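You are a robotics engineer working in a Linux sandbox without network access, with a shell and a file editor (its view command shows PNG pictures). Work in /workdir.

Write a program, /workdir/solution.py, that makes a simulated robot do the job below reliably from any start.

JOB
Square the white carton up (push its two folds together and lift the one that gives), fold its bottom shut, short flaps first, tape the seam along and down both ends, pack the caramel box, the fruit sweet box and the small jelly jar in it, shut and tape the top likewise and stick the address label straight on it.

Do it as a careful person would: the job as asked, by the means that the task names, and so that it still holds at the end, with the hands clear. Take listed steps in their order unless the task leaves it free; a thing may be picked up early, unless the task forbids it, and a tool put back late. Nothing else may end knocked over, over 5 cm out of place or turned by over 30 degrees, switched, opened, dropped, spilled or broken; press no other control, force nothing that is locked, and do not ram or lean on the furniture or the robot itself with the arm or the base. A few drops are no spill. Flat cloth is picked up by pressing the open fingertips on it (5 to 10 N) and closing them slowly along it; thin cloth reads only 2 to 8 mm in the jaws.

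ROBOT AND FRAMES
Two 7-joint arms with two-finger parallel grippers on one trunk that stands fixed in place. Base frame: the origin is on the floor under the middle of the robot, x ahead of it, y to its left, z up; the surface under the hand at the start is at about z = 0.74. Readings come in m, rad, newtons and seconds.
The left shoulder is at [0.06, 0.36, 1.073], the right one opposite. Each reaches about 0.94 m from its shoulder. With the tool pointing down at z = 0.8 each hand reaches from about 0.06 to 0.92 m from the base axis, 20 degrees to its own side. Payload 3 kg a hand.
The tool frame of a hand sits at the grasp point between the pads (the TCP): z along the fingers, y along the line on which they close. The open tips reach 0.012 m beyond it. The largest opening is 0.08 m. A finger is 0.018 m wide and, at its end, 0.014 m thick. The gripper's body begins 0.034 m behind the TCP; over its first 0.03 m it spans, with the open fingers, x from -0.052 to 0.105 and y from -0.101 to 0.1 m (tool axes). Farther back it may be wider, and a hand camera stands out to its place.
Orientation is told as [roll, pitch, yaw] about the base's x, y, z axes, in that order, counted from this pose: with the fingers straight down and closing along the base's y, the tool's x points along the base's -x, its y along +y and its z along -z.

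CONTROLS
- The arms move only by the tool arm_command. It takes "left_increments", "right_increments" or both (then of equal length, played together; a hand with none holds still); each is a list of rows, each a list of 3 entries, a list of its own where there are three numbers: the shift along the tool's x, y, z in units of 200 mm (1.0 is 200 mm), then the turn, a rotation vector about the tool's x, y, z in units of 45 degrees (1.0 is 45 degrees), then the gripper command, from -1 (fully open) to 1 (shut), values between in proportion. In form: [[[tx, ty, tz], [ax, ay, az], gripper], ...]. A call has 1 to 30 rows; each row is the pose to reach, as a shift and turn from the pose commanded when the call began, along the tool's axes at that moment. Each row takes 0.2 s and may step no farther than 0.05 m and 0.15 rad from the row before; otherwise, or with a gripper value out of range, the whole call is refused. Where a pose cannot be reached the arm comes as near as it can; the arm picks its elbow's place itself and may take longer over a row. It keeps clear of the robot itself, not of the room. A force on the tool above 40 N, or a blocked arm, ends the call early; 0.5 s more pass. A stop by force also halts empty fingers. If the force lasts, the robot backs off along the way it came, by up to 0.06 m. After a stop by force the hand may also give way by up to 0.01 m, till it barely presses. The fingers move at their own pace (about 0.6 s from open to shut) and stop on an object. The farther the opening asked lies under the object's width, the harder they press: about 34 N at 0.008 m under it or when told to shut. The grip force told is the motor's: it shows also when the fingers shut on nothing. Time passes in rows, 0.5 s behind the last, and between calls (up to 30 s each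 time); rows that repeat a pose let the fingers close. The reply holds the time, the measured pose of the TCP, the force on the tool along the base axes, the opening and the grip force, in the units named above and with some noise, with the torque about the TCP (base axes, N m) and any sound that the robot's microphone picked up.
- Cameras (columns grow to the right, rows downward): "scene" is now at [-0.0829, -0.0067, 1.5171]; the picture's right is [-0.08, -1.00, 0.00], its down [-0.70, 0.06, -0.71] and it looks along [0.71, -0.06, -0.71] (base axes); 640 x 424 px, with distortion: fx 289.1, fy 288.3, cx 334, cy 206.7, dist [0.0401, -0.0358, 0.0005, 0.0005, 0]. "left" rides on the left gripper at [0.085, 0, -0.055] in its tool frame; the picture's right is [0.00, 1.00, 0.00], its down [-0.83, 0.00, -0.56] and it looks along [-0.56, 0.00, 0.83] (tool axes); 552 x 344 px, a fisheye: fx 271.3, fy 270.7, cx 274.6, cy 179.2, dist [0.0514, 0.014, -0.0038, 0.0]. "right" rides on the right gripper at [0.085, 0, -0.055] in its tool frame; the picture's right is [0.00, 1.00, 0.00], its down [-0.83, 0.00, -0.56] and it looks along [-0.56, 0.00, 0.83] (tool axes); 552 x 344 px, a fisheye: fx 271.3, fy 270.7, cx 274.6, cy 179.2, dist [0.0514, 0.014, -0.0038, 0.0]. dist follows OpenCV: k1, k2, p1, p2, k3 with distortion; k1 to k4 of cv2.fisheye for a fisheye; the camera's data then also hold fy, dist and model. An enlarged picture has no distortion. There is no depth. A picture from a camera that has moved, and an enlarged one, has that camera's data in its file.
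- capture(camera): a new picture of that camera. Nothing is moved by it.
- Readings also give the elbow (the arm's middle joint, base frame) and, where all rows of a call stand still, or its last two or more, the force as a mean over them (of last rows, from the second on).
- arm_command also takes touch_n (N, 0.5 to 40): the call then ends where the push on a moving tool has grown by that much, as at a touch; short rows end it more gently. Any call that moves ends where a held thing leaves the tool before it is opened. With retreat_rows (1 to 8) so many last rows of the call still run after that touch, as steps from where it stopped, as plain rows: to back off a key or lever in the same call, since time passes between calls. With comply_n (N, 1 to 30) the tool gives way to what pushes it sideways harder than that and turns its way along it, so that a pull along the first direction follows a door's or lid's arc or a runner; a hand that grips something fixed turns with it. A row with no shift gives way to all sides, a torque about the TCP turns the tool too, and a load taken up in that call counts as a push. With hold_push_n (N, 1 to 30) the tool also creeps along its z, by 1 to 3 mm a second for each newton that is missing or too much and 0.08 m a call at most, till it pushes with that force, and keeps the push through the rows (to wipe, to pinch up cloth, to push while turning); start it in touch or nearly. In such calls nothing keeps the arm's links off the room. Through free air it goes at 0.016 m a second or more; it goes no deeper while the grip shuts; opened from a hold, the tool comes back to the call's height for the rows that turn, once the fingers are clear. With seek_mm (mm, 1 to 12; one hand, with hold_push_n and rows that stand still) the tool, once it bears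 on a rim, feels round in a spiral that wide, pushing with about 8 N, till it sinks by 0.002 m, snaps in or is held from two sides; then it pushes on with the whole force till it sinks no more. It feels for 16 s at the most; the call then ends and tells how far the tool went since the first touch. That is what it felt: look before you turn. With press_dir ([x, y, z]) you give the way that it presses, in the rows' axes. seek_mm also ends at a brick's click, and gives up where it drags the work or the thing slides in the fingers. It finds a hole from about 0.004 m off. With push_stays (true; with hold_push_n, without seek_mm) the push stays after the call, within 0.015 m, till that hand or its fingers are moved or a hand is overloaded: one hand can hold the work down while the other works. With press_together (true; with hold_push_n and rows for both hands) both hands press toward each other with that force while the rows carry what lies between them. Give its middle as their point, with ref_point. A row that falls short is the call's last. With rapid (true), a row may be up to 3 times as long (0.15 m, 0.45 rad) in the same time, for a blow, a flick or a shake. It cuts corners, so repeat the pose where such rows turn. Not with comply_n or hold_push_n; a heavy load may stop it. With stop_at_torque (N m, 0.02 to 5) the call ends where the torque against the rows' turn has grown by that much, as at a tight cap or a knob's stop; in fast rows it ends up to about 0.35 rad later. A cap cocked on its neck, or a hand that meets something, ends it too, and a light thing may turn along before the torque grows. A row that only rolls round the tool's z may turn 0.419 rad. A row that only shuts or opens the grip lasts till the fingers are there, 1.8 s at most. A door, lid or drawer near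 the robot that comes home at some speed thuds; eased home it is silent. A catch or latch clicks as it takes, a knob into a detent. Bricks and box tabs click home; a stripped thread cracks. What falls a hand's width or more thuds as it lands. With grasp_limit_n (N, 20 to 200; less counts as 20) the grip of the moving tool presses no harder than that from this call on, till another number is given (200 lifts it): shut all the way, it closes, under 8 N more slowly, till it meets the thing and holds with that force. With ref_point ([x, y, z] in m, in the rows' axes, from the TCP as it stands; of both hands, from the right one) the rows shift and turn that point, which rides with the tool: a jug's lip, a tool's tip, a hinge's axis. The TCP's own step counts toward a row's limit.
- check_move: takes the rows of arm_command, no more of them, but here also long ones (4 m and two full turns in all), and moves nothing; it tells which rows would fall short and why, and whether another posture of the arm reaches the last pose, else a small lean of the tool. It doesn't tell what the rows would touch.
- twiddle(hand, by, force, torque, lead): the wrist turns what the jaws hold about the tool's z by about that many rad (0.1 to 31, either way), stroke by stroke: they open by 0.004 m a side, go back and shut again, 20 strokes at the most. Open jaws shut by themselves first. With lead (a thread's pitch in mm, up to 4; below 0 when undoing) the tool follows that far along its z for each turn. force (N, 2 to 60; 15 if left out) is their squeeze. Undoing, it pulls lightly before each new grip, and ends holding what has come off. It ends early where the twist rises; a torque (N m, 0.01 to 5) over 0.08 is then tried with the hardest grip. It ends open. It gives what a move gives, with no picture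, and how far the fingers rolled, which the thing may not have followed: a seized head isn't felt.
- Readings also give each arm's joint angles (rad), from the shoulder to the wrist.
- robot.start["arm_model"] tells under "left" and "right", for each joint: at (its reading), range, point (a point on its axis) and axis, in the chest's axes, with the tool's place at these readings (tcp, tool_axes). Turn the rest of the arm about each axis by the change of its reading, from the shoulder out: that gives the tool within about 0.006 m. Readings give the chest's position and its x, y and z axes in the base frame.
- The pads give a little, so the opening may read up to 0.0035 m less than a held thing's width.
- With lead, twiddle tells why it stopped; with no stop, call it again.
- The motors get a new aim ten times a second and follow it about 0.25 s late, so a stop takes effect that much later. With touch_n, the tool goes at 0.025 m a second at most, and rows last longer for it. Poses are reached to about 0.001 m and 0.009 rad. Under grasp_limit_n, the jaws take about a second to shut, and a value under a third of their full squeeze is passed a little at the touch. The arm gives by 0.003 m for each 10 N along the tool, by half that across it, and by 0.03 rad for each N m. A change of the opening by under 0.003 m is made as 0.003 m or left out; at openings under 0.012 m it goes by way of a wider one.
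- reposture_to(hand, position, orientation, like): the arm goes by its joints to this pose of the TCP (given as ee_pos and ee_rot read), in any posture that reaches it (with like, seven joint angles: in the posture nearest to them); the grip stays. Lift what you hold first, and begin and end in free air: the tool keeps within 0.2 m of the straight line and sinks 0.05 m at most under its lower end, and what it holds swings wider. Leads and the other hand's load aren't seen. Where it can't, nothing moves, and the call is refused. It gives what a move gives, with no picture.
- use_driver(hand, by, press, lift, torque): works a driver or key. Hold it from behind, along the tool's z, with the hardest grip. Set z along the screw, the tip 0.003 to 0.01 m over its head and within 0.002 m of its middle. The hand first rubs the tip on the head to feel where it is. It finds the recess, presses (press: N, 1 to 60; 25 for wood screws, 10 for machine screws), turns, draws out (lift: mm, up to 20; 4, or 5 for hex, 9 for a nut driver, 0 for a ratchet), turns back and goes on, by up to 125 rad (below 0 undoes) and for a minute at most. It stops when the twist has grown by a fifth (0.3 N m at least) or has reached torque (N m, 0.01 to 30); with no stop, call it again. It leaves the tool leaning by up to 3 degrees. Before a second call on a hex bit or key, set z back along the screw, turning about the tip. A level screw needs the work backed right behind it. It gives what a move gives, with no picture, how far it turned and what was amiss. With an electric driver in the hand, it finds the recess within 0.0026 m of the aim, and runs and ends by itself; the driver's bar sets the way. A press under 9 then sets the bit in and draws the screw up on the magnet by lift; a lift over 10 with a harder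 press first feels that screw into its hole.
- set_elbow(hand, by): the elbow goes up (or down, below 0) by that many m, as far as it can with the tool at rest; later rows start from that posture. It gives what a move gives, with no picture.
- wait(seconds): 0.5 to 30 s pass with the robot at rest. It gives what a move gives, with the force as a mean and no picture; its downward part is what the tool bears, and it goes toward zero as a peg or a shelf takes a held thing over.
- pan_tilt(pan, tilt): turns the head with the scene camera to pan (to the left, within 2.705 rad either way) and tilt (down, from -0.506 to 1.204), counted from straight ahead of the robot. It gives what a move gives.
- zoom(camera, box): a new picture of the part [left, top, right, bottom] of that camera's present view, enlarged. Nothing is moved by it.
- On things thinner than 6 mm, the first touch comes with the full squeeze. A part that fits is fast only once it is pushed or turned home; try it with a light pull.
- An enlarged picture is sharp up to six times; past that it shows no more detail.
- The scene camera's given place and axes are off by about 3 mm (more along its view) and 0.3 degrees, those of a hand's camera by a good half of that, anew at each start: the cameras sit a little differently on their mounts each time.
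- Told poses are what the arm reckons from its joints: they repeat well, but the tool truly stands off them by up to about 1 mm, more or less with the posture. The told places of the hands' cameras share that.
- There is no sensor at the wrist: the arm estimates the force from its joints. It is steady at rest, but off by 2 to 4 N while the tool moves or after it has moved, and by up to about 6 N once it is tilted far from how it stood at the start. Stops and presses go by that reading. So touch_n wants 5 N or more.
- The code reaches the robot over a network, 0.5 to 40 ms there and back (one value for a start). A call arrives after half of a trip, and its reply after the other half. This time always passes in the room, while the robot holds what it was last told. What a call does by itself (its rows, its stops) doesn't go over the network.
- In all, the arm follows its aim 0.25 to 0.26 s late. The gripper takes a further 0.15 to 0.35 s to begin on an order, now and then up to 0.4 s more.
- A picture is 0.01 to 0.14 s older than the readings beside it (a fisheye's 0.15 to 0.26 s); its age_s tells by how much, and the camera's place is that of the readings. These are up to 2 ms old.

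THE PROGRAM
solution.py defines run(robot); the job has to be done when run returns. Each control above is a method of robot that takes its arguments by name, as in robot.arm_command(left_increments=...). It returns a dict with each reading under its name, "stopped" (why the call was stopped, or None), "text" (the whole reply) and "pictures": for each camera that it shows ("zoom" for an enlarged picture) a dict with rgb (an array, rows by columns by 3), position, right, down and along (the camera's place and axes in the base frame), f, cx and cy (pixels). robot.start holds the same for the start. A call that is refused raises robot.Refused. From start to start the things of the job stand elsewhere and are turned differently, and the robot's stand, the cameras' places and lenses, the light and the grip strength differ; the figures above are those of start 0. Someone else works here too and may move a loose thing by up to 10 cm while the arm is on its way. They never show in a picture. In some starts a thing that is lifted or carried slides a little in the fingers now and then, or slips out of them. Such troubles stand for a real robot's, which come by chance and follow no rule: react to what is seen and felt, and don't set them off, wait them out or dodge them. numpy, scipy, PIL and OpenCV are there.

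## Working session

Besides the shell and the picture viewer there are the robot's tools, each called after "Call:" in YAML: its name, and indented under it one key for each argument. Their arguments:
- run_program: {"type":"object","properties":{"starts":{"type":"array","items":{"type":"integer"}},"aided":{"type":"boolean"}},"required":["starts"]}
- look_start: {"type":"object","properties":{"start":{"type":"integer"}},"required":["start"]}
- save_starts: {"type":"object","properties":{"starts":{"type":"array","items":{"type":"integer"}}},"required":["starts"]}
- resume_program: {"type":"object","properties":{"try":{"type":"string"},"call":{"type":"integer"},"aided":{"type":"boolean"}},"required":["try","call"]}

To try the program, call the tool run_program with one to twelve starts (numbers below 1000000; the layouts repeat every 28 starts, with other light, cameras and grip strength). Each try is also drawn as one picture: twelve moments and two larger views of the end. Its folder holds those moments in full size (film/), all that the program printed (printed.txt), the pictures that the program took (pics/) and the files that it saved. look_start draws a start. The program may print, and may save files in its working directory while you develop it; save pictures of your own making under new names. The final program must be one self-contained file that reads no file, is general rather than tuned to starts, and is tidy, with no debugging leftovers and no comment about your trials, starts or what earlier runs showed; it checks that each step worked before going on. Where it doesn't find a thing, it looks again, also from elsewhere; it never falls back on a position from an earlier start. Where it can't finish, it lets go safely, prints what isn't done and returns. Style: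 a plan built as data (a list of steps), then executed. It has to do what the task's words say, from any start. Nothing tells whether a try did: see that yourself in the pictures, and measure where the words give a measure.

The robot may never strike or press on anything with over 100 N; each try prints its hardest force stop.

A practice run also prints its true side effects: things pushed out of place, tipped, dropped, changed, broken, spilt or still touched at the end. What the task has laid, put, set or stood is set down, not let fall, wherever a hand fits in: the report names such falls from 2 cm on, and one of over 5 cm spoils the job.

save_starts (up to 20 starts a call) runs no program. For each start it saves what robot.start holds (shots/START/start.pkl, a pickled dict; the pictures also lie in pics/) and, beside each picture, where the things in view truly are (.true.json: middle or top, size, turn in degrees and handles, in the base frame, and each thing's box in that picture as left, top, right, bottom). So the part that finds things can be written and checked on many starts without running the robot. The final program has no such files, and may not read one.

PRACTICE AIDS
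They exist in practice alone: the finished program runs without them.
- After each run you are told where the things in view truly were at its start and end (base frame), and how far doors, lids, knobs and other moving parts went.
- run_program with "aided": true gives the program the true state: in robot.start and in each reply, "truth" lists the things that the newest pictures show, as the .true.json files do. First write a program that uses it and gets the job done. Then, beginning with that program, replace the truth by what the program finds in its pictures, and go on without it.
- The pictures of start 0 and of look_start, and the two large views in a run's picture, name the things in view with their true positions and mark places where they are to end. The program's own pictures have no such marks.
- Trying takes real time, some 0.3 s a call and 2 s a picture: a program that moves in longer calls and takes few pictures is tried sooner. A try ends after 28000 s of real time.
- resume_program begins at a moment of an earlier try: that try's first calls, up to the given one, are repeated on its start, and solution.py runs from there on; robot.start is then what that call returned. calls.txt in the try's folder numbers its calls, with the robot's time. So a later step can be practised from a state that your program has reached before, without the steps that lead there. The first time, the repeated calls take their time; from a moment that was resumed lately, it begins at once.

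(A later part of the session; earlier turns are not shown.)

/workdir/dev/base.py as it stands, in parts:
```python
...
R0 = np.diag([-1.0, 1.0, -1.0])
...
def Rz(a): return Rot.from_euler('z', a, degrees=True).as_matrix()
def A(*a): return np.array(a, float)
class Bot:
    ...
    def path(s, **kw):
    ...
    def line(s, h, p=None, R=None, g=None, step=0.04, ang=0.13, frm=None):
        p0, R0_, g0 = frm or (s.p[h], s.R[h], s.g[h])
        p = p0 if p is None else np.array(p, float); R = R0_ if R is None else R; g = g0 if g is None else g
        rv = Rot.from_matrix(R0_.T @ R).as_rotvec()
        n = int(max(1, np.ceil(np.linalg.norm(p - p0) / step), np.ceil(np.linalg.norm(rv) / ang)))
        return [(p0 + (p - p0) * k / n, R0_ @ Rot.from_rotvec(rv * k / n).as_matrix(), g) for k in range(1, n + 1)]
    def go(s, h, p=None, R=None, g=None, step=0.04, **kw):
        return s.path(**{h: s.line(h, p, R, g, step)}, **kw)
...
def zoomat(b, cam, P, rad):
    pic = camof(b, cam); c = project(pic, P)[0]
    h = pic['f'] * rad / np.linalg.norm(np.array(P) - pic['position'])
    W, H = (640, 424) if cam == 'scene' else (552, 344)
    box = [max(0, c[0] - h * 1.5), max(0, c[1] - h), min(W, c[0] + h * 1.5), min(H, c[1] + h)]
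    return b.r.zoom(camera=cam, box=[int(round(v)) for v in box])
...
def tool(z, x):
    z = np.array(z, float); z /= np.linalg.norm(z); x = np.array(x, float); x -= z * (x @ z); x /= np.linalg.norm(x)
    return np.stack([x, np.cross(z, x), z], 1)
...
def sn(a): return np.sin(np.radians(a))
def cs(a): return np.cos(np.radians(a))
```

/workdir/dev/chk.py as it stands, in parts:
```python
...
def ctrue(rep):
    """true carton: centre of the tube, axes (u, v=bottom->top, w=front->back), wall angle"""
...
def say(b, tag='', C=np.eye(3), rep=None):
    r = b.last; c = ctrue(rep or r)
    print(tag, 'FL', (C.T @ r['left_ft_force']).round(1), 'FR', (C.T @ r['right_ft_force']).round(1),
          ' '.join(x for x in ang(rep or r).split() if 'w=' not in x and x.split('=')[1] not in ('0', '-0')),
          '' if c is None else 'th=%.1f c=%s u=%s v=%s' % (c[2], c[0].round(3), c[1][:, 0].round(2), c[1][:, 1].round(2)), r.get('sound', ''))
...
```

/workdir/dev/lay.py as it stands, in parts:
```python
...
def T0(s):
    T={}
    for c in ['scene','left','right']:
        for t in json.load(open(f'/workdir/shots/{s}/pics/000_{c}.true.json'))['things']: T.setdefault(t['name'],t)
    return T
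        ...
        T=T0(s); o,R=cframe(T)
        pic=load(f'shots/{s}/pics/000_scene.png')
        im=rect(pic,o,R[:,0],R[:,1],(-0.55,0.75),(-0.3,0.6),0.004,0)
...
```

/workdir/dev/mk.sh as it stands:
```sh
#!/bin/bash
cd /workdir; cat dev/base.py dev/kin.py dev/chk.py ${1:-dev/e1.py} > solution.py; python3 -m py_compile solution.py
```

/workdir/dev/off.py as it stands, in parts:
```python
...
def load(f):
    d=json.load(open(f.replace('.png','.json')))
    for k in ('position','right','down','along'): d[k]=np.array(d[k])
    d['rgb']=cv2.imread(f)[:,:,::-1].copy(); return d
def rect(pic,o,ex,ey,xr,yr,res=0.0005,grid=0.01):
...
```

View /workdir/runs/020_start20/film.png

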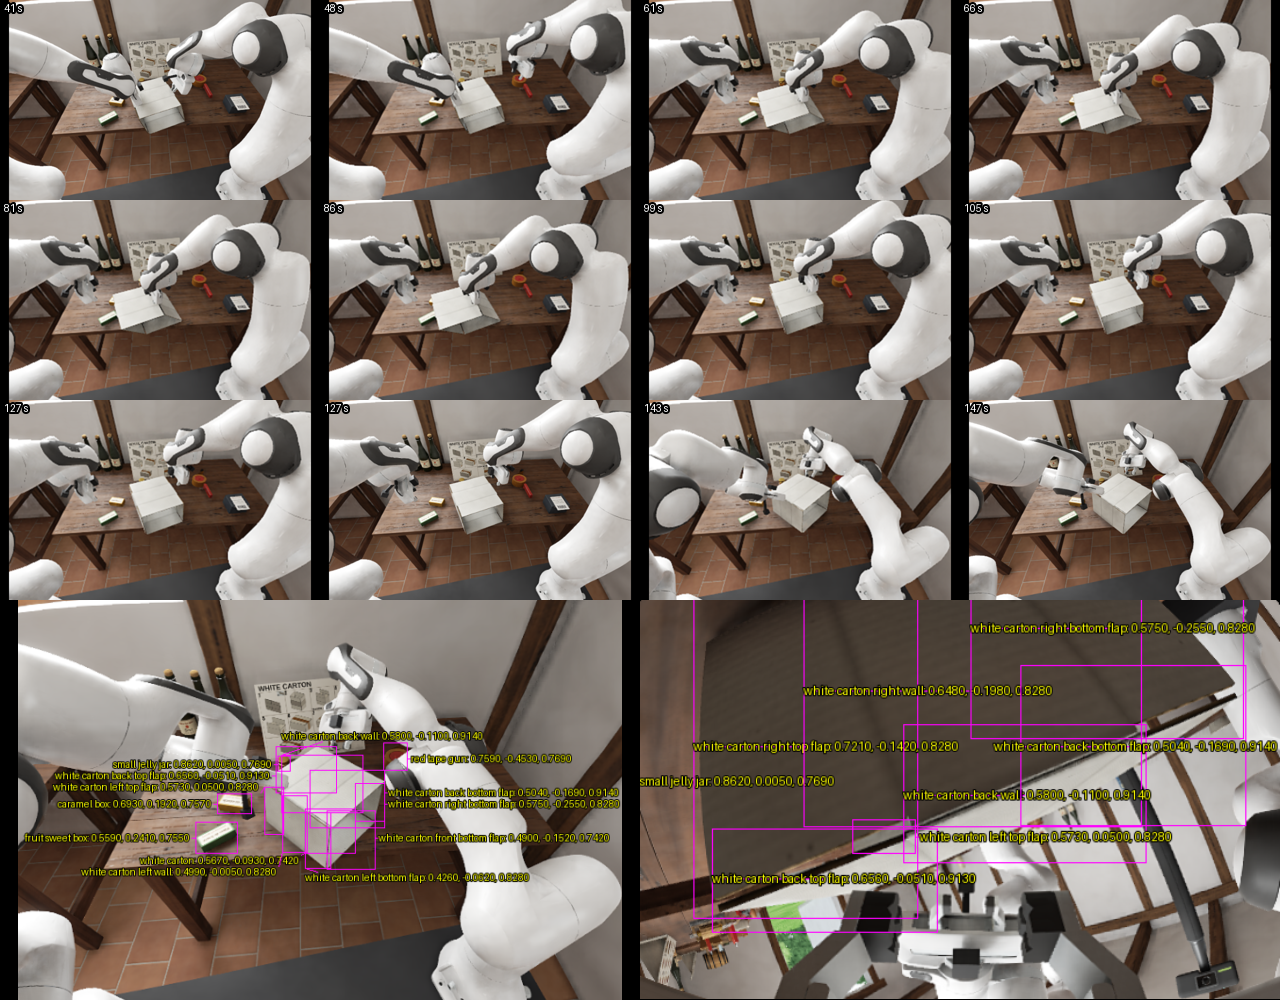

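```bash
cd /workdir; cat runs/020_start20/calls.txt | tail -14; ls runs/020_start20 runs/020_start20/film
```

```text
56 106.2 s wait
57 106.9 s arm_command
58 127.4 s wait
59 127.4 s capture
60 129.9 s arm_command
61 133.2 s arm_command
62 135.5 s arm_command
63 137.6 s arm_command
64 142.8 s arm_command
65 142.8 s zoom
66 144.1 s arm_command
67 145.3 s arm_command
68 146.7 s arm_command
69 146.7 s zoom
runs/020_start20:
calls.txt
film
film.png
pics
printed.txt
solution.py

runs/020_start20/film:
00_41s.png
01_48s.png
02_61s.png
03_66s.png
04_81s.png
05_86s.png
06_99s.png
07_105s.png
08_127s.png
09_127s.png
10_143s.png
11_147s.png
```

```bash
cd /workdir; python3 dev/mont.py view/m.png 2 1 runs/020_start20/film/10_143s.png runs/020_start20/pics/*zoom.png; cat dev/mont.py
```

```text
import sys,cv2,numpy as np
def mont(files,out,cols=3,scale=1.0,crop=None):
    ims=[]
    for f in files:
        im=cv2.imread(f)
        if crop: im=im[crop[1]:crop[3],crop[0]:crop[2]]
        im=cv2.resize(im,None,fx=scale,fy=scale,interpolation=cv2.INTER_AREA if scale<1 else cv2.INTER_CUBIC)
        cv2.putText(im,'/'.join(f.split('/')[-3:])[-30:].replace('/pics/',' '),(3,12),0,0.4,(0,255,255),1)
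        ims.append(im)
    h=max(i.shape[0] for i in ims); w=max(i.shape[1] for i in ims)
    rows=(len(ims)+cols-1)//cols
    M=np.zeros((rows*h,cols*w,3),np.uint8)
    for k,im in enumerate(ims): M[k//cols*h:k//cols*h+im.shape[0],k%cols*w:k%cols*w+im.shape[1]]=im
    cv2.imwrite(out,M)
if __name__=='__main__':
    mont(sys.argv[4:],sys.argv[1],int(sys.argv[2]),float(sys.argv[3]))
```

View /workdir/view/m.png

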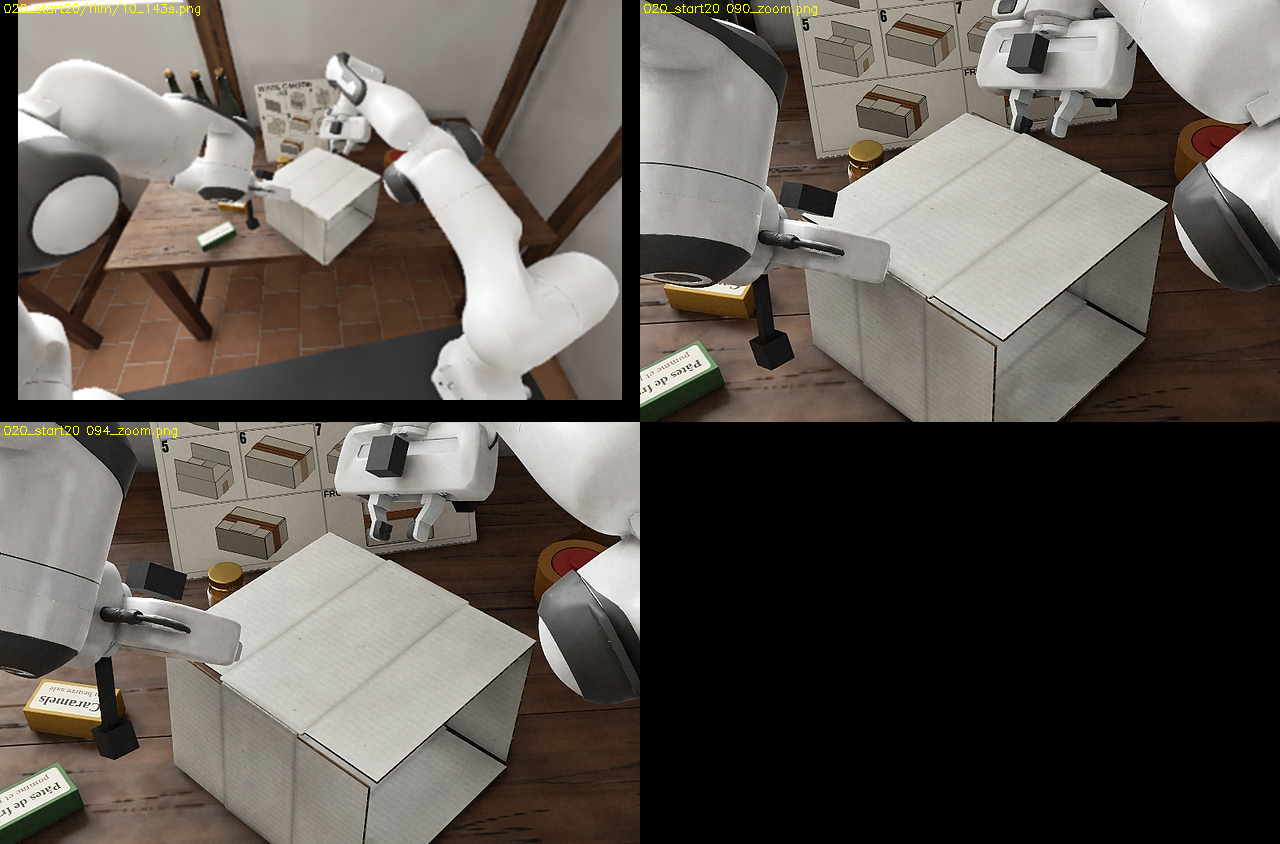

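```bash
cd /workdir; cat > dev/e1.py <<'E'
Z = A(0, 0, 1)
def run(robot):
    b = Bot(robot); b.skip = []
    rep = robot.capture(camera='scene')
    c, C, th, _ = ctrue(rep); u, v, w = C.T
    u = A(u[0], u[1], 0); v = np.cross(Z, u); C = np.stack([u, v, Z], 1)
    b.go('right', [0.5, -0.45, 1.1], R0)
    R = tool(v, -u); g = C @ A(0.085 * cs(th), -0.137 + 0.018, 0.085 + 0.00175)
    b.go('left', b.p['left'] + A(-0.15, 0, 0.1))
    b.go('left', c + g - v * 0.06, R, 0.04)
    b.go('left', c + g, step=0.01)
    b.go('left', g=0.0, grasp_limit_n=20); say(b, 'pinch'); print(b.last['left_grip_width'], b.last['left_joint angles'])
    c1 = A(0.62, -0.09, 0.74 + 0.137); dyaw = 68
    def at(k, dz, m=0):
        Q = Rz(dyaw * m) @ Rot.from_rotvec(-u * np.pi / 2 * k).as_matrix()
        cc = c + (c1 - c) * k; cc[2] = 0.74 + 0.0885 * cs(90 * k) + 0.137 * sn(90 * k) + dz
        return (cc + Q @ g, Q @ R, 0.0)
    b.path(left=[at(0, z) for z in (0.005, 0.01, 0.02, 0.03)]); say(b, 'lift')
    b.path(left=[at(k, 0.03) for k in np.linspace(0, 0.5, 12)[1:]]); say(b, 'half')
    b.path(left=[at(k, 0.03) for k in np.linspace(0.5, 1, 12)[1:]]); say(b, 'full')
    b.path(left=[at(1, 0.03, k) for k in np.linspace(0, 1, 15)[1:]]); say(b, 'yaw')
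    b.go('left', at(1, 0.0, 1)[0], step=0.004); say(b, 'down')
    b.go('left', g=0.03); b.go('left', b.p['left'] + Z * 0.05); say(b, 'free')
    say(b, 'end', rep=zoomat(b, 'scene', c1, 0.22))
    print(b.last['left_joint angles'], b.last['right_joint angles'])
E
dev/mk.sh
```

```text
(no output)
```

Call:
resume_program:
  try: "018_start20"
  call: 58
  aided: true

```text
start 20: the program ran to its end; ended at 156 s after 14 calls; force stops 0; side effects: none; picture: runs/021_start20/film.png
truly, at the start (base frame, m): white carton middle [0.556, -0.059, 0.742], turned -78.0 degrees; caramel box middle [0.693, 0.192, 0.757], turned 68.0 degrees; white carton inside top [0.51, -0.068, 0.828], turned -78.0 degrees; fruit sweet box middle [0.559, 0.241, 0.755], turned 117.0 degrees; small jelly jar middle [0.862, 0.005, 0.769], turned 155.0 degrees; address label middle [0.476, -0.594, 0.815], turned -94.0 degrees; white carton back bottom flap middle [0.496, -0.244, 0.752], turned to 0.0 degrees (shut 90.0, open 0.0); white carton back wall middle [0.59, -0.225, 0.752], turned to 178.0 degrees (shut 90.0, open 0.0); white carton left wall middle [0.549, -0.024, 0.749], turned to 2.0 degrees (shut 90.0, open 0.0); white carton left top flap middle [0.64, -0.006, 0.749], turned to 0.0 degrees (shut 90.0, open 0.0); white carton back top flap middle [0.685, -0.206, 0.752], turned to 0.0 degrees (shut 90.0, open 0.0); white carton left bottom flap middle [0.459, -0.043, 0.749], turned to 0.0 degrees (shut 90.0, open 0.0); white carton front top flap middle [0.651, -0.039, 0.742], turned to 0.0 degrees (shut 90.0, open 0.0); white carton front bottom flap middle [0.462, -0.078, 0.742], turned to 0.0 degrees (shut 90.0, open 0.0); red tape gun middle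 [0.759, -0.453, 0.769], turned -1.0 degrees; label feeder middle [0.502, -0.596, 0.777], turned -94.0 degrees
truly, at the end (base frame, m): white carton middle [0.59, -0.172, 0.879], turned -9.0 degrees; caramel box middle [0.693, 0.192, 0.757], turned 68.0 degrees; white carton inside top [0.604, -0.086, 0.926], turned -9.0 degrees; fruit sweet box middle [0.559, 0.241, 0.755], turned 117.0 degrees; small jelly jar middle [0.862, 0.005, 0.769], turned 155.0 degrees; address label middle [0.476, -0.594, 0.815], turned -94.0 degrees; white carton back bottom flap middle [0.632, -0.003, 0.975], turned to 0.1 degrees (shut 90.0, open 0.0); white carton right bottom flap middle [0.731, -0.108, 0.971], turned to 0.0 degrees (shut 90.0, open 0.0); white carton back wall middle [0.632, -0.003, 0.879], turned to 94.9 degrees (shut 90.0, open 0.0); white carton left bottom flap middle [0.491, -0.068, 0.971], turned to -0.0 degrees (shut 90.0, open 0.0); white carton front bottom flap middle [0.59, -0.172, 0.975], turned to 0.7 degrees (shut 90.0, open 0.0); white carton right wall middle [0.731, -0.107, 0.879], turned to 85.1 degrees (shut 90.0, open 0.0); white carton left wall middle [0.491, -0.068, 0.879], turned to 85.1 degrees (shut 90.0, open 0.0); white carton back top flap middle [0.632, -0.003, 0.783], turned to -0.0 degrees (shut 90.0, open 0.0); white carton right top flap middle [0.731, -0.108, 0.787], turned to 0.0 degrees (shut 90.0, open 0.0); white carton left top flap middle [0.491, -0.068, 0.787], turned to -0.0 degrees (shut 90.0, open 0.0)
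truly, parts that move: white carton back bottom flap turns from 90 (shut) to 0 (open) degrees: 0 at the start, -3 to 1.3 on the way, 0.1 at the end; white carton back wall turns from 90 (shut) to 0 (open) degrees: 178 at the start, 86.8 to 178 on the way, 94.9 at the end; white carton left wall turns from 90 (shut) to 0 (open) degrees: 2 at the start, 2 to 93.2 on the way, 85.1 at the end; white carton left top flap turns from 90 (shut) to 0 (open) degrees: 0 at the start, 0 to 0 on the way, -0 at the end; white carton back top flap turns from 90 (shut) to 0 (open) degrees: 0 at the start, 0 to 0 on the way, -0 at the end; white carton left bottom flap turns from 90 (shut) to 0 (open) degrees: 0 at the start, 0 to 0 on the way, -0 at the end; white carton front top flap turns from 90 (shut) to 0 (open) degrees: 0 at the start, 0 to 0 on the way, 0 at the end; white carton front bottom flap turns from 90 (shut) to 0 (open) degrees: 0 at the start, 0 to 0.7 on the way, 0.7 at the end
pinch FL [-3.1  3.8  0.8] FR [0.5 0.5 0. ] fbf=1 th=93.1 c=[ 0.561 -0.068  0.828] u=[ 0.21 -0.98  0.  ] v=[ 0.98  0.21 -0.  ] 
0.0033 [1.1, 0.555, 0.113, 2.117, -1.742, 1.546, 1.094]
lift FL [-1.1  2.8  0.5] FR [0.5 0.5 0. ] bbf=1 fbf=1 th=90.5 c=[ 0.557 -0.065  0.856] u=[ 0.22 -0.98  0.  ] v=[ 0.97  0.22 -0.03] 
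half FL [0.8 1.3 0.4] FR [ 0.2  0.7 -0.2] fbf=1 th=89.5 c=[ 0.59  -0.074  0.93 ] u=[ 0.22 -0.98 -0.01] v=[ 0.69  0.16 -0.7 ] 
full FL [-1.2 -0.4  0.2] FR [ 0.9  0.3 -0.4] bbf=-3 fbf=1 th=88.8 c=[ 0.621 -0.084  0.902] u=[ 0.21 -0.98  0.  ] v=[ 0.05  0.01 -1.  ] 
yaw FL [-0.7 -0.1 -0.7] FR [ 0.4  0.7 -0.8] bbf=-3 fbf=1 th=85.9 c=[ 0.608 -0.084  0.902] u=[ 0.99 -0.17 -0.01] v=[-0.    0.06 -1.  ] 
down FL [ 0.2 -0.1  3.1] FR [ 0.5  0.7 -0.7] fbf=1 th=85.2 c=[ 0.611 -0.088  0.879] u=[ 0.99 -0.16 -0.  ] v=[ 0.  0. -1.] 
free FL [ 0.1  0.3 -1.2] FR [ 1.1  0.2 -0.7] fbf=1 th=85.1 c=[ 0.611 -0.088  0.879] u=[ 0.99 -0.16 -0.  ] v=[-0.  0. -1.] 
end FL [ 0.1  0.3 -1.2] FR [ 1.1  0.2 -0.7] fbf=1 th=85.1 c=[ 0.611 -0.088  0.879] u=[ 0.99 -0.16 -0.  ] v=[-0.  0. -1.] 
[0.483, 0.422, 0.099, 1.553, -0.042, 1.176, 0.428] [-0.264, -0.323, 0.058, 2.342, 0.019, 1.119, -0.215]
```

```bash
cd /workdir
tail -2 runs/021_start20/calls.txt; cat > dev/e1.py <<'E'
Z = A(0, 0, 1)
def run(robot):
    b = Bot(robot); b.skip = []
    b.last = robot.wait(seconds=20); say(b, 'wait')
    c, C, th, _ = ctrue(b.last); u = A(*C[:2, 0], 0); w = np.cross(Z, u)
    S = {'left': -1, 'right': 1}
    def pose(s, a, r=0.05, out=0.0, up=0.0):
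        R = tool(-Z * cs(10) - s * u * sn(10), w)
        k = np.sign(R[:, 1] @ (-s * u))
        d = Z * cs(a) - s * u * sn(a); n = s * u * cs(a) + Z * sn(a)
        tips = [R @ A(0, k * y, 0.012) for y in (0.04, 0.054)]
        tip = min(tips, key=lambda t: t @ n)
        P = c + s * u * (0.12 + out) + Z * (0.0495 + up) - w * 0.026 + d * r + n * 0.0035
        return P - n * (tip @ n) - d * (np.mean(tips, 0) @ d), R, 0.08
    def both(f, step=0.04, **kw): return b.path(**{h: b.line(h, *f(S[h]), step=step) for h in S}, **kw)
    b.go('left', b.p['left'] + Z * 0.03)
    both(lambda s: pose(s, 0, out=0.02, up=0.08))
    both(lambda s: pose(s, 0, out=0.02), 0.02)
    def arc(a0, a1):
        b.path(**{h: [pose(S[h], a) for a in np.linspace(a0, a1, int(abs(a1 - a0) / 6) + 2)] for h in S}); say(b, 'arc %d' % a1)
    arc(0, 30); arc(30, 0); arc(0, 60); arc(60, 90); arc(90, 40); arc(40, 110); arc(110, 50); arc(50, 130)
    zoomat(b, 'scene', c, 0.22)
    arc(130, 50)
    b.last = robot.wait(seconds=20); say(b, 'wait')
    print(b.last['left_joint angles'], b.last['right_joint angles'])
E
dev/mk.sh
```

```text
71 155.7 s arm_command
72 155.7 s zoom
```

Call:
resume_program:
  try: "021_start20"
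  call: 72
  aided: true

```text
start 20: the program crashed; ended at 182 s after 5 calls; force stops 0; side effects: none; picture: runs/022_start20/film.png
truly, at the start (base frame, m): white carton middle [0.556, -0.059, 0.742], turned -78.0 degrees; caramel box middle [0.693, 0.192, 0.757], turned 68.0 degrees; white carton inside top [0.51, -0.068, 0.828], turned -78.0 degrees; fruit sweet box middle [0.559, 0.241, 0.755], turned 117.0 degrees; small jelly jar middle [0.862, 0.005, 0.769], turned 155.0 degrees; address label middle [0.476, -0.594, 0.815], turned -94.0 degrees; white carton back bottom flap middle [0.496, -0.244, 0.752], turned to 0.0 degrees (shut 90.0, open 0.0); white carton back wall middle [0.59, -0.225, 0.752], turned to 178.0 degrees (shut 90.0, open 0.0); white carton left wall middle [0.549, -0.024, 0.749], turned to 2.0 degrees (shut 90.0, open 0.0); white carton left top flap middle [0.64, -0.006, 0.749], turned to 0.0 degrees (shut 90.0, open 0.0); white carton back top flap middle [0.685, -0.206, 0.752], turned to 0.0 degrees (shut 90.0, open 0.0); white carton left bottom flap middle [0.459, -0.043, 0.749], turned to 0.0 degrees (shut 90.0, open 0.0); white carton front top flap middle [0.651, -0.039, 0.742], turned to 0.0 degrees (shut 90.0, open 0.0); white carton front bottom flap middle [0.462, -0.078, 0.742], turned to 0.0 degrees (shut 90.0, open 0.0); red tape gun middle [0.759, -0.453, 0.769], turned -1.0 degrees; label feeder middle [0.502, -0.596, 0.777], turned -94.0 degrees
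truly, at the end (base frame, m): white carton middle [0.59, -0.172, 0.879], turned -9.0 degrees; caramel box middle [0.693, 0.192, 0.757], turned 68.0 degrees; white carton inside top [0.604, -0.086, 0.926], turned -9.0 degrees; fruit sweet box middle [0.559, 0.241, 0.755], turned 117.0 degrees; small jelly jar middle [0.862, 0.005, 0.769], turned 155.0 degrees; address label middle [0.476, -0.594, 0.815], turned -94.0 degrees; white carton left bottom flap middle [0.491, -0.068, 0.971], turned to -0.0 degrees (shut 90.0, open 0.0); white carton right bottom flap middle [0.731, -0.108, 0.971], turned to 0.0 degrees (shut 90.0, open 0.0); white carton left wall middle [0.491, -0.068, 0.879], turned to 85.3 degrees (shut 90.0, open 0.0); white carton right wall middle [0.731, -0.108, 0.879], turned to 85.3 degrees (shut 90.0, open 0.0); white carton front bottom flap middle [0.59, -0.172, 0.975], turned to 0.7 degrees (shut 90.0, open 0.0); white carton back bottom flap middle [0.632, -0.004, 0.975], turned to 0.2 degrees (shut 90.0, open 0.0); white carton left top flap middle [0.491, -0.068, 0.787], turned to -0.0 degrees (shut 90.0, open 0.0); white carton right top flap middle [0.731, -0.108, 0.787], turned to 0.0 degrees (shut 90.0, open 0.0); white carton back wall middle [0.632, -0.003, 0.879], turned to 94.7 degrees (shut 90.0, open 0.0); white carton front top flap middle [0.59, -0.172, 0.783], turned to 0.4 degrees (shut 90.0, open 0.0)
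truly, parts that move: white carton back bottom flap turns from 90 (shut) to 0 (open) degrees: 0 at the start, -3 to 1.3 on the way, 0.2 at the end; white carton back wall turns from 90 (shut) to 0 (open) degrees: 178 at the start, 86.8 to 178 on the way, 94.7 at the end; white carton left wall turns from 90 (shut) to 0 (open) degrees: 2 at the start, 2 to 93.2 on the way, 85.3 at the end; white carton left top flap turns from 90 (shut) to 0 (open) degrees: 0 at the start, 0 to 0 on the way, -0 at the end; white carton back top flap turns from 90 (shut) to 0 (open) degrees: 0 at the start, 0 to 0 on the way, -0 at the end; white carton left bottom flap turns from 90 (shut) to 0 (open) degrees: 0 at the start, 0 to 0 on the way, -0 at the end; white carton front top flap turns from 90 (shut) to 0 (open) degrees: 0 at the start, 0 to 0.4 on the way, 0.4 at the end; white carton front bottom flap turns from 90 (shut) to 0 (open) degrees: 0 at the start, 0 to 0.7 on the way, 0.7 at the end
wait FL [-0.4 -0.7 -0.7] FR [ 0.8  0.4 -0.3] fbf=1 th=85.3 c=[ 0.611 -0.088  0.879] u=[ 0.99 -0.16  0.  ] v=[ 0.  0. -1.] 
  CHECK {('right', 'reach'): (np.float64(-0.031902192192475115), 13)}
  CHECK {('right', 'reach'): (np.float64(-0.010906413669405897), 4)}
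  CHECK {('right', 'reach'): (np.float64(-0.016613417561159742), 6)}
Traceback (most recent call last):
  File "solution.py", line 253, in run
    arc(0, 30); arc(30, 0); arc(0, 60); arc(60, 90); arc(90, 40); arc(40, 110); arc(110, 50); arc(50, 130)
    ~~~^^^^^^^
  File "solution.py", line 252, in arc
    b.path(**{h: [pose(S[h], a) for a in np.linspace(a0, a1, int(abs(a1 - a0) / 6) + 2)] for h in S}); say(b, 'arc %d' % a1)
    ~~~~~~^^^^^^^^^^^^^^^^^^^^^^^^^^^^^^^^^^^^^^^^^^^^^^^^^^^^^^^^^^^^^^^^^^^^^^^^^^^^^^^^^^^^^^^^^^^
  File "solution.py", line 204, in _checked
    return _path(s, **kw)
  File "solution.py", line 32, in path
    s.last = s.r.arm_command(**a, **kw)
             ~~~~~~~~~~~~~~~^^^^^^^^^^^
Refused: row 1 steps farther than a row can; nothing moved
```

```bash
cd /workdir; cat > dev/lay2.py <<'E'
from lay import *
ims=[]
for s in range(28):
    T=T0(s); pic=load(f'shots/{s}/pics/000_scene.png')
    im=rect(pic,A(0,0,0.74),A(0,-1,0),A(1,0,0),(-1.0,1.0),(0.2,1.2),0.005,0)
    f=lambda x,y:(int((1.0-y)/0.005),int((1.2-x)/0.005))
    for x in (0.4,0.5,0.6): cv2.line(im,f(x,1),f(x,-1),(0,160,0),1)
    cv2.line(im,f(0.2,0),f(0.4,0),(0,160,0),1)
    for y in (-0.36,0.36): cv2.circle(im,f(0.06,y),int(0.78/0.005),(255,128,0),1)
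    cv2.putText(im,'%d'%s,(3,im.shape[0]-5),0,0.5,(0,255,255),1); ims.append(im)
cv2.imwrite('view/m.png',np.vstack([np.hstack(ims[i:i+5]+[ims[0]*0]*(5-len(ims[i:i+5]))) for i in range(0,28,5)]))
E
python3 dev/lay2.py
```

```text
(no output)
```

View /workdir/view/m.png

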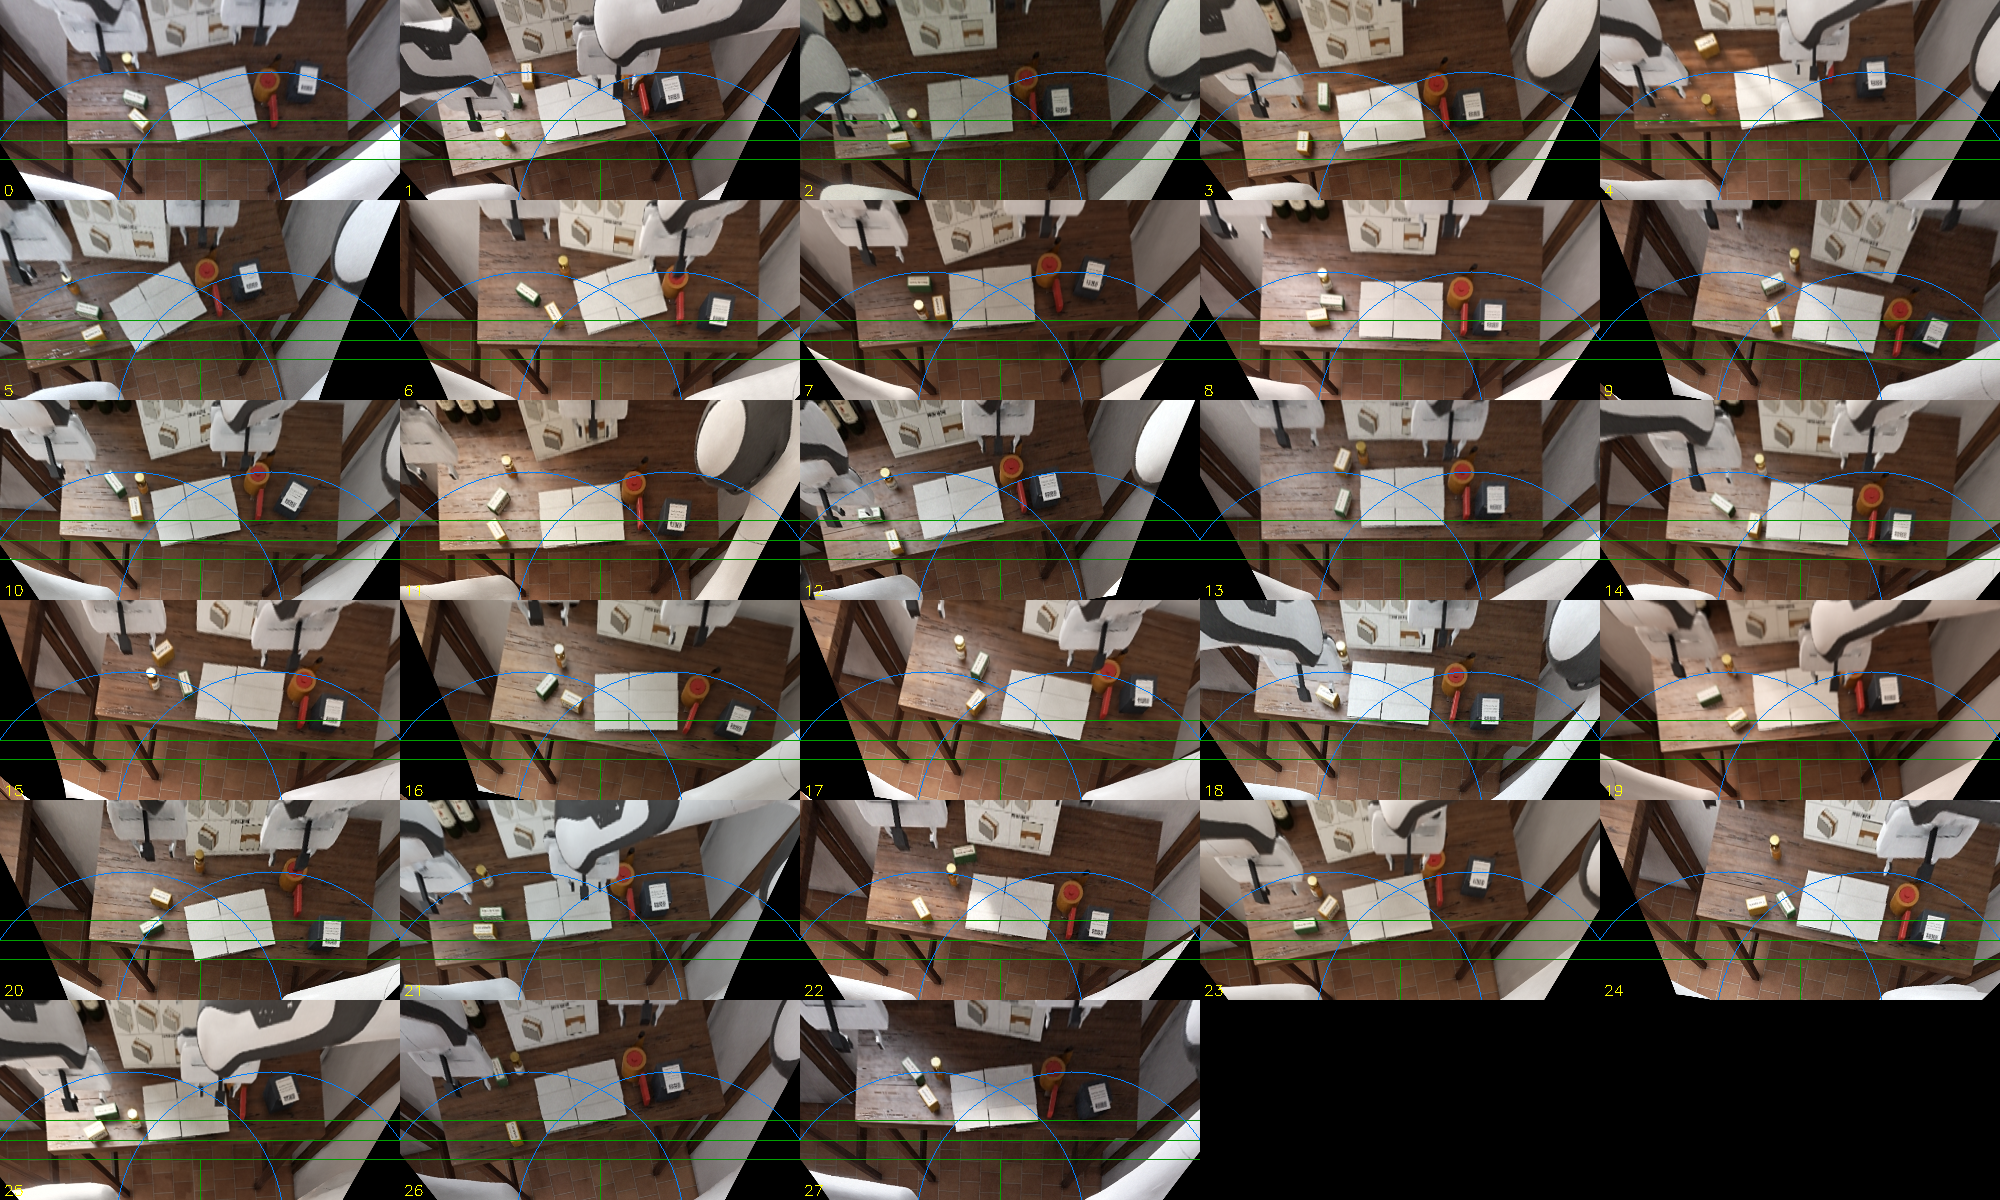

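```bash
cd /workdir; python3 - <<'E'
s=open('dev/e1.py').read()
s=s.replace("""    b.last = robot.wait(seconds=20); say(b, 'wait')
    c, C""","""    b.go('left', g=0.0); p, R = b.p['left'], b.R['left']; c = A(0.611, -0.088, 0)
    b.path(left=[(c + Rz(-a) @ (p - c) + Z * 0.005 - A(0.0003 * a, 0, 0), Rz(-a) @ R, 0.0) for a in range(0, 47, 2)]); b.go('left', b.p['left'] - Z * 0.005)
    b.go('left', g=0.03); b.go('left', b.p['left'] + Z * 0.05); say(b, 'free')
    c, C""",1)
open('dev/e1.py','w').write(s)
E
dev/mk.sh
```

```text
(no output)
```

Call:
resume_program:
  try: "021_start20"
  call: 69
  aided: true

```text
start 20: the program ran to its end; ended at 215 s after 19 calls; force stops 0; side effects: none; picture: runs/023_start20/film.png
truly, at the start (base frame, m): white carton middle [0.556, -0.059, 0.742], turned -78.0 degrees; caramel box middle [0.693, 0.192, 0.757], turned 68.0 degrees; white carton inside top [0.51, -0.068, 0.828], turned -78.0 degrees; fruit sweet box middle [0.559, 0.241, 0.755], turned 117.0 degrees; small jelly jar middle [0.862, 0.005, 0.769], turned 155.0 degrees; address label middle [0.476, -0.594, 0.815], turned -94.0 degrees; white carton back bottom flap middle [0.496, -0.244, 0.752], turned to 0.0 degrees (shut 90.0, open 0.0); white carton back wall middle [0.59, -0.225, 0.752], turned to 178.0 degrees (shut 90.0, open 0.0); white carton left wall middle [0.549, -0.024, 0.749], turned to 2.0 degrees (shut 90.0, open 0.0); white carton left top flap middle [0.64, -0.006, 0.749], turned to 0.0 degrees (shut 90.0, open 0.0); white carton back top flap middle [0.685, -0.206, 0.752], turned to 0.0 degrees (shut 90.0, open 0.0); white carton left bottom flap middle [0.459, -0.043, 0.749], turned to 0.0 degrees (shut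 90.0, open 0.0); white carton front top flap middle [0.651, -0.039, 0.742], turned to 0.0 degrees (shut 90.0, open 0.0); white carton front bottom flap middle [0.462, -0.078, 0.742], turned to 0.0 degrees (shut 90.0, open 0.0); red tape gun middle [0.759, -0.453, 0.769], turned -1.0 degrees; label feeder middle [0.502, -0.596, 0.777], turned -94.0 degrees
truly, at the end (base frame, m): white carton middle [0.525, -0.139, 0.879], turned -56.0 degrees; caramel box middle [0.693, 0.192, 0.757], turned 68.0 degrees; white carton inside top [0.597, -0.09, 0.926], turned -56.0 degrees; fruit sweet box middle [0.559, 0.241, 0.755], turned 117.0 degrees; small jelly jar middle [0.862, 0.005, 0.769], turned 155.0 degrees; address label middle [0.476, -0.594, 0.815], turned -94.0 degrees; white carton right bottom flap middle [0.644, -0.159, 0.947], turned to 64.0 degrees (shut 90.0, open 0.0); white carton left bottom flap middle [0.55, -0.022, 0.947], turned to 65.0 degrees (shut 90.0, open 0.0); white carton right wall middle [0.666, -0.191, 0.879], turned to 89.5 degrees (shut 90.0, open 0.0); white carton left wall middle [0.528, 0.01, 0.879], turned to 89.5 degrees (shut 90.0, open 0.0); white carton front bottom flap middle [0.526, -0.139, 0.975], turned to 0.7 degrees (shut 90.0, open 0.0); white carton back bottom flap middle [0.669, -0.042, 0.975], turned to -0.1 degrees (shut 90.0, open 0.0); white carton right top flap middle [0.666, -0.191, 0.787], turned to 0.0 degrees (shut 90.0, open 0.0); white carton left top flap middle [0.528, 0.01, 0.787], turned to -0.0 degrees (shut 90.0, open 0.0); white carton back wall middle [0.669, -0.042, 0.879], turned to 90.5 degrees (shut 90.0, open 0.0); white carton back top flap middle [0.669, -0.042, 0.783], turned to 0.9 degrees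 (shut 90.0, open 0.0)
truly, parts that move: white carton back bottom flap turns from 90 (shut) to 0 (open) degrees: 0 at the start, -3 to 1.3 on the way, -0.1 at the end; white carton back wall turns from 90 (shut) to 0 (open) degrees: 178 at the start, 86.8 to 178 on the way, 90.5 at the end; white carton left wall turns from 90 (shut) to 0 (open) degrees: 2 at the start, 2 to 93.2 on the way, 89.5 at the end; white carton left top flap turns from 90 (shut) to 0 (open) degrees: 0 at the start, 0 to 0 on the way, -0 at the end; white carton back top flap turns from 90 (shut) to 0 (open) degrees: 0 at the start, 0 to 1.7 on the way, 0.9 at the end; white carton left bottom flap turns from 90 (shut) to 0 (open) degrees: 0 at the start, 0 to 124 on the way, 65 at the end; white carton front top flap turns from 90 (shut) to 0 (open) degrees: 0 at the start, 0 to 0 on the way, 0 at the end; white carton front bottom flap turns from 90 (shut) to 0 (open) degrees: 0 at the start, 0 to 0.7 on the way, 0.7 at the end
free FL [-0.5 -0.1  0. ] FR [ 0.4  1.5 -0.7] fbf=1 th=85.5 c=[ 0.597 -0.088  0.879] u=[ 0.57 -0.82  0.  ] v=[ 0.  0. -1.] 
  CHECK {'arms': (np.float64(0.0155), 6)}
arc 30 FL [-3.8  5.3 -0.7] FR [ 4.3 -5.3 -1.2] fbf=1 lbf=28 rbf=28 th=89.5 c=[ 0.598 -0.09   0.881] u=[ 0.56 -0.83  0.01] v=[-0.   -0.01 -1.  ] 
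  CHECK {'arms': (np.float64(0.0147), 0)}
arc 0 FL [-0.1  0.6  0.6] FR [ 0.5  1.7 -1. ] fbf=1 lbf=11 rbf=11 btf=1 th=89.8 c=[ 0.596 -0.089  0.879] u=[ 0.57 -0.82 -0.  ] v=[ 0.  0. -1.] 
  CHECK {'arms': (np.float64(0.0051), 11)}
arc 60 FL [-3.4  3.1  1.8] FR [ 2.8 -3.8  0.6] fbf=1 lbf=58 rbf=58 btf=1 th=89.8 c=[ 0.597 -0.091  0.879] u=[ 0.57 -0.82 -0.  ] v=[ 0.  0. -1.] 
  CHECK {'arms': (np.float64(0.0042), 1)}
arc 90 FL [-1.   3.5  4.4] FR [ 1.6 -0.9  3.3] fbf=1 lbf=85 rbf=86 btf=2 th=89.4 c=[ 0.598 -0.091  0.879] u=[ 0.57 -0.82 -0.  ] v=[ 0.  0. -1.] 
  CHECK {'arms': (np.float64(0.006), 5)}
arc 40 FL [0.2 1.7 0.2] FR [-0.2  0.8 -1.7] fbf=1 lbf=42 rbf=45 btf=1 th=89.5 c=[ 0.597 -0.091  0.879] u=[ 0.57 -0.82 -0.  ] v=[ 0.  0. -1.] 
  CHECK {'arms': (np.float64(0.0055), 3)}
arc 110 FL [-0.8  1.1  4.1] FR [ 0.6 -0.4  3.7] fbf=1 lbf=105 rbf=103 btf=1 th=89.6 c=[ 0.597 -0.091  0.879] u=[ 0.57 -0.82  0.  ] v=[ 0. -0. -1.] 
  CHECK {'arms': (np.float64(0.0059), 9)}
arc 50 FL [ 1.8 -0.3 -0.6] FR [0.5 0.6 0.6] fbf=1 lbf=54 rbf=53 btf=1 th=89.6 c=[ 0.597 -0.091  0.879] u=[ 0.57 -0.82  0.  ] v=[ 0. -0. -1.] 
  CHECK {'arms': (np.float64(0.0064), 2)}
arc 130 FL [0.6 1.2 5.2] FR [-0.8  1.   3.1] fbf=1 lbf=124 rbf=122 btf=1 th=89.7 c=[ 0.597 -0.091  0.879] u=[ 0.56 -0.83  0.  ] v=[ 0. -0. -1.] 
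  CHECK {'arms': (np.float64(0.005), 12)}
arc 50 FL [ 0.5  1.2 -0.6] FR [ 0.5  0.9 -0.9] fbf=1 lbf=65 rbf=64 btf=1 th=89.5 c=[ 0.597 -0.091  0.879] u=[ 0.57 -0.82  0.  ] v=[ 0.  0. -1.] 
wait FL [ 0.4  0.8 -0.3] FR [ 0.4  0.9 -0.8] fbf=1 lbf=65 rbf=64 btf=1 th=89.5 c=[ 0.597 -0.091  0.879] u=[ 0.57 -0.82  0.  ] v=[ 0.  0. -1.] 
[-0.003, 0.147, 0.674, 2.262, -0.072, 0.609, -1.824] [1.304, 1.199, -1.567, 1.792, 1.288, 1.639, 2.065]
```

```bash
cd /workdir
tail -2 runs/023_start20/calls.txt; cp dev/e1.py dev/e_short.py; cat > dev/e1.py <<'E'
Z = A(0, 0, 1)
def run(robot):
    b = Bot(robot); b.skip = []
    c, C, th, _ = ctrue(b.last); u = A(*C[:2, 0], 0); w = np.cross(Z, u)
    S = {'left': 1, 'right': -1}
    def pose(s, a, r=0.055, out=0.0, up=0.0):
        t = 5 if s > 0 else 35
        R = tool(-Z * cs(t) - s * w * sn(t), -u)
        k = np.sign(R[:, 1] @ (-s * w))
        d = Z * cs(a) - s * w * sn(a); n = s * w * cs(a) + Z * sn(a)
        tips = [R @ A(0, k * y, 0.012) for y in (0.04, 0.054)]
        tip = min(tips, key=lambda t: t @ n)
        P = c + s * w * (0.085 + out) + Z * (0.053 + up) + d * r + n * 0.0035
        return P - n * (tip @ n) - d * (np.mean(tips, 0) @ d), R, 0.08
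    def both(f, step=0.04, **kw): return b.path(**{h: b.line(h, *f(S[h]), step=step) for h in S}, **kw)
    b.path(left=b.line('left', b.p['left'] + Z * 0.1 - u * 0.1), right=b.line('right', b.p['right'] + Z * 0.1 + u * 0.05 - w * 0.05))
    b.go('right', [0.45, -0.4, 1.1], R0)
    both(lambda s: pose(s, 0, out=0.03, up=0.1))
    both(lambda s: pose(s, 0, out=0.02), 0.02)
    def arc(a0, a1):
        r = b.path(**{h: [pose(S[h], a) for a in np.linspace(a0, a1, int(abs(a1 - a0) / 3) + 2)] for h in S}, touch_n=15); say(b, 'arc %d' % a1)
        return r['stopped']
    for a0, a1 in ((0, 8), (8, 16), (16, 30), (30, 60), (60, 90)):
        if arc(a0, a1): break
    zoomat(b, 'scene', c, 0.22)
    print(b.last['left_joint angles'], b.last['right_joint angles'])
E
dev/mk.sh
```

```text
87 194.4 s arm_command
88 214.9 s wait
```

Call:
resume_program:
  try: "023_start20"
  call: 88
  aided: true

```text
start 20: the program ran to its end; ended at 229 s after 7 calls; force stops 0; side effects: gift carton front bottom is still touched; gift carton back bottom is still touched; picture: runs/024_start20/film.png
truly, at the start (base frame, m): white carton middle [0.556, -0.059, 0.742], turned -78.0 degrees; caramel box middle [0.693, 0.192, 0.757], turned 68.0 degrees; white carton inside top [0.51, -0.068, 0.828], turned -78.0 degrees; fruit sweet box middle [0.559, 0.241, 0.755], turned 117.0 degrees; small jelly jar middle [0.862, 0.005, 0.769], turned 155.0 degrees; address label middle [0.476, -0.594, 0.815], turned -94.0 degrees; white carton back bottom flap middle [0.496, -0.244, 0.752], turned to 0.0 degrees (shut 90.0, open 0.0); white carton back wall middle [0.59, -0.225, 0.752], turned to 178.0 degrees (shut 90.0, open 0.0); white carton left wall middle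 [0.549, -0.024, 0.749], turned to 2.0 degrees (shut 90.0, open 0.0); white carton left top flap middle [0.64, -0.006, 0.749], turned to 0.0 degrees (shut 90.0, open 0.0); white carton back top flap middle [0.685, -0.206, 0.752], turned to 0.0 degrees (shut 90.0, open 0.0); white carton left bottom flap middle [0.459, -0.043, 0.749], turned to 0.0 degrees (shut 90.0, open 0.0); white carton front top flap middle [0.651, -0.039, 0.742], turned to 0.0 degrees (shut 90.0, open 0.0); white carton front bottom flap middle [0.462, -0.078, 0.742], turned to 0.0 degrees (shut 90.0, open 0.0); red tape gun middle [0.759, -0.453, 0.769], turned -1.0 degrees; label feeder middle [0.502, -0.596, 0.777], turned -94.0 degrees
truly, at the end (base frame, m): white carton middle [0.527, -0.138, 0.879], turned -55.0 degrees; caramel box middle [0.693, 0.192, 0.757], turned 68.0 degrees; white carton inside top [0.598, -0.089, 0.927], turned -55.0 degrees; fruit sweet box middle [0.559, 0.241, 0.755], turned 117.0 degrees; small jelly jar middle [0.862, 0.005, 0.769], turned 155.0 degrees; address label middle [0.476, -0.594, 0.815], turned -94.0 degrees; white carton front bottom flap middle [0.53, -0.136, 0.975], turned to 5.3 degrees (shut 90.0, open 0.0); white carton back bottom flap middle [0.666, -0.042, 0.977], turned to 5.4 degrees (shut 90.0, open 0.0); white carton back wall middle [0.67, -0.039, 0.881], turned to 90.1 degrees (shut 90.0, open 0.0); white carton right bottom flap middle [0.645, -0.158, 0.948], turned to 64.1 degrees (shut 90.0, open 0.0); white carton left bottom flap middle [0.551, -0.021, 0.948], turned to 64.9 degrees (shut 90.0, open 0.0); white carton front top flap middle [0.528, -0.137, 0.783], turned to -0.1 degrees (shut 90.0, open 0.0); white carton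 right wall middle [0.668, -0.189, 0.88], turned to 89.9 degrees (shut 90.0, open 0.0); white carton left wall middle [0.53, 0.012, 0.88], turned to 89.9 degrees (shut 90.0, open 0.0); white carton back top flap middle [0.671, -0.039, 0.785], turned to 0.9 degrees (shut 90.0, open 0.0); white carton right top flap middle [0.669, -0.189, 0.788], turned to 0.0 degrees (shut 90.0, open 0.0)
truly, parts that move: white carton back bottom flap turns from 90 (shut) to 0 (open) degrees: 0 at the start, -0.7 to 5.4 on the way, 5.4 at the end; white carton back wall turns from 90 (shut) to 0 (open) degrees: 178 at the start, 90.1 to 178 on the way, 90.1 at the end; white carton left wall turns from 90 (shut) to 0 (open) degrees: 2 at the start, 2 to 89.9 on the way, 89.9 at the end; white carton left top flap turns from 90 (shut) to 0 (open) degrees: 0 at the start, 0 to 0 on the way, -0 at the end; white carton back top flap turns from 90 (shut) to 0 (open) degrees: 0 at the start, 0 to 0.9 on the way, 0.9 at the end; white carton left bottom flap turns from 90 (shut) to 0 (open) degrees: 0 at the start, 0 to 124 on the way, 64.9 at the end; white carton front top flap turns from 90 (shut) to 0 (open) degrees: 0 at the start, -0.1 to 0.9 on the way, -0.1 at the end; white carton front bottom flap turns from 90 (shut) to 0 (open) degrees: 0 at the start, 0 to 5.3 on the way, 5.3 at the end
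  CHECK {'arms': (np.float64(0.014), 0)}
  CHECK {('left', 'reach'): (np.float64(-0.004229474319674588), 12)}
arc 8 FL [8.  4.3 1.2] FR [-7.1 -4.5  0. ] bbf=5 fbf=5 lbf=65 rbf=64 btf=1 th=89.9 c=[ 0.597 -0.09   0.879] u=[ 0.56 -0.83 -0.  ] v=[ 0.  0. -1.] 
STOP row 4 (right hand): changed by as much as was asked
arc 16 FL [4.9 3.1 0.4] FR [-5.6 -3.1 -0.6] bbf=5 fbf=5 lbf=65 rbf=64 btf=1 th=89.9 c=[ 0.599 -0.089  0.88 ] u=[ 0.57 -0.82  0.  ] v=[ 0.01  0.01 -1.  ] 
[0.253, 0.801, 0.394, 1.105, -0.195, 1.323, -0.368] [2.21, 1.203, -1.733, 2.676, 1.862, 1.07, 0.284]
```

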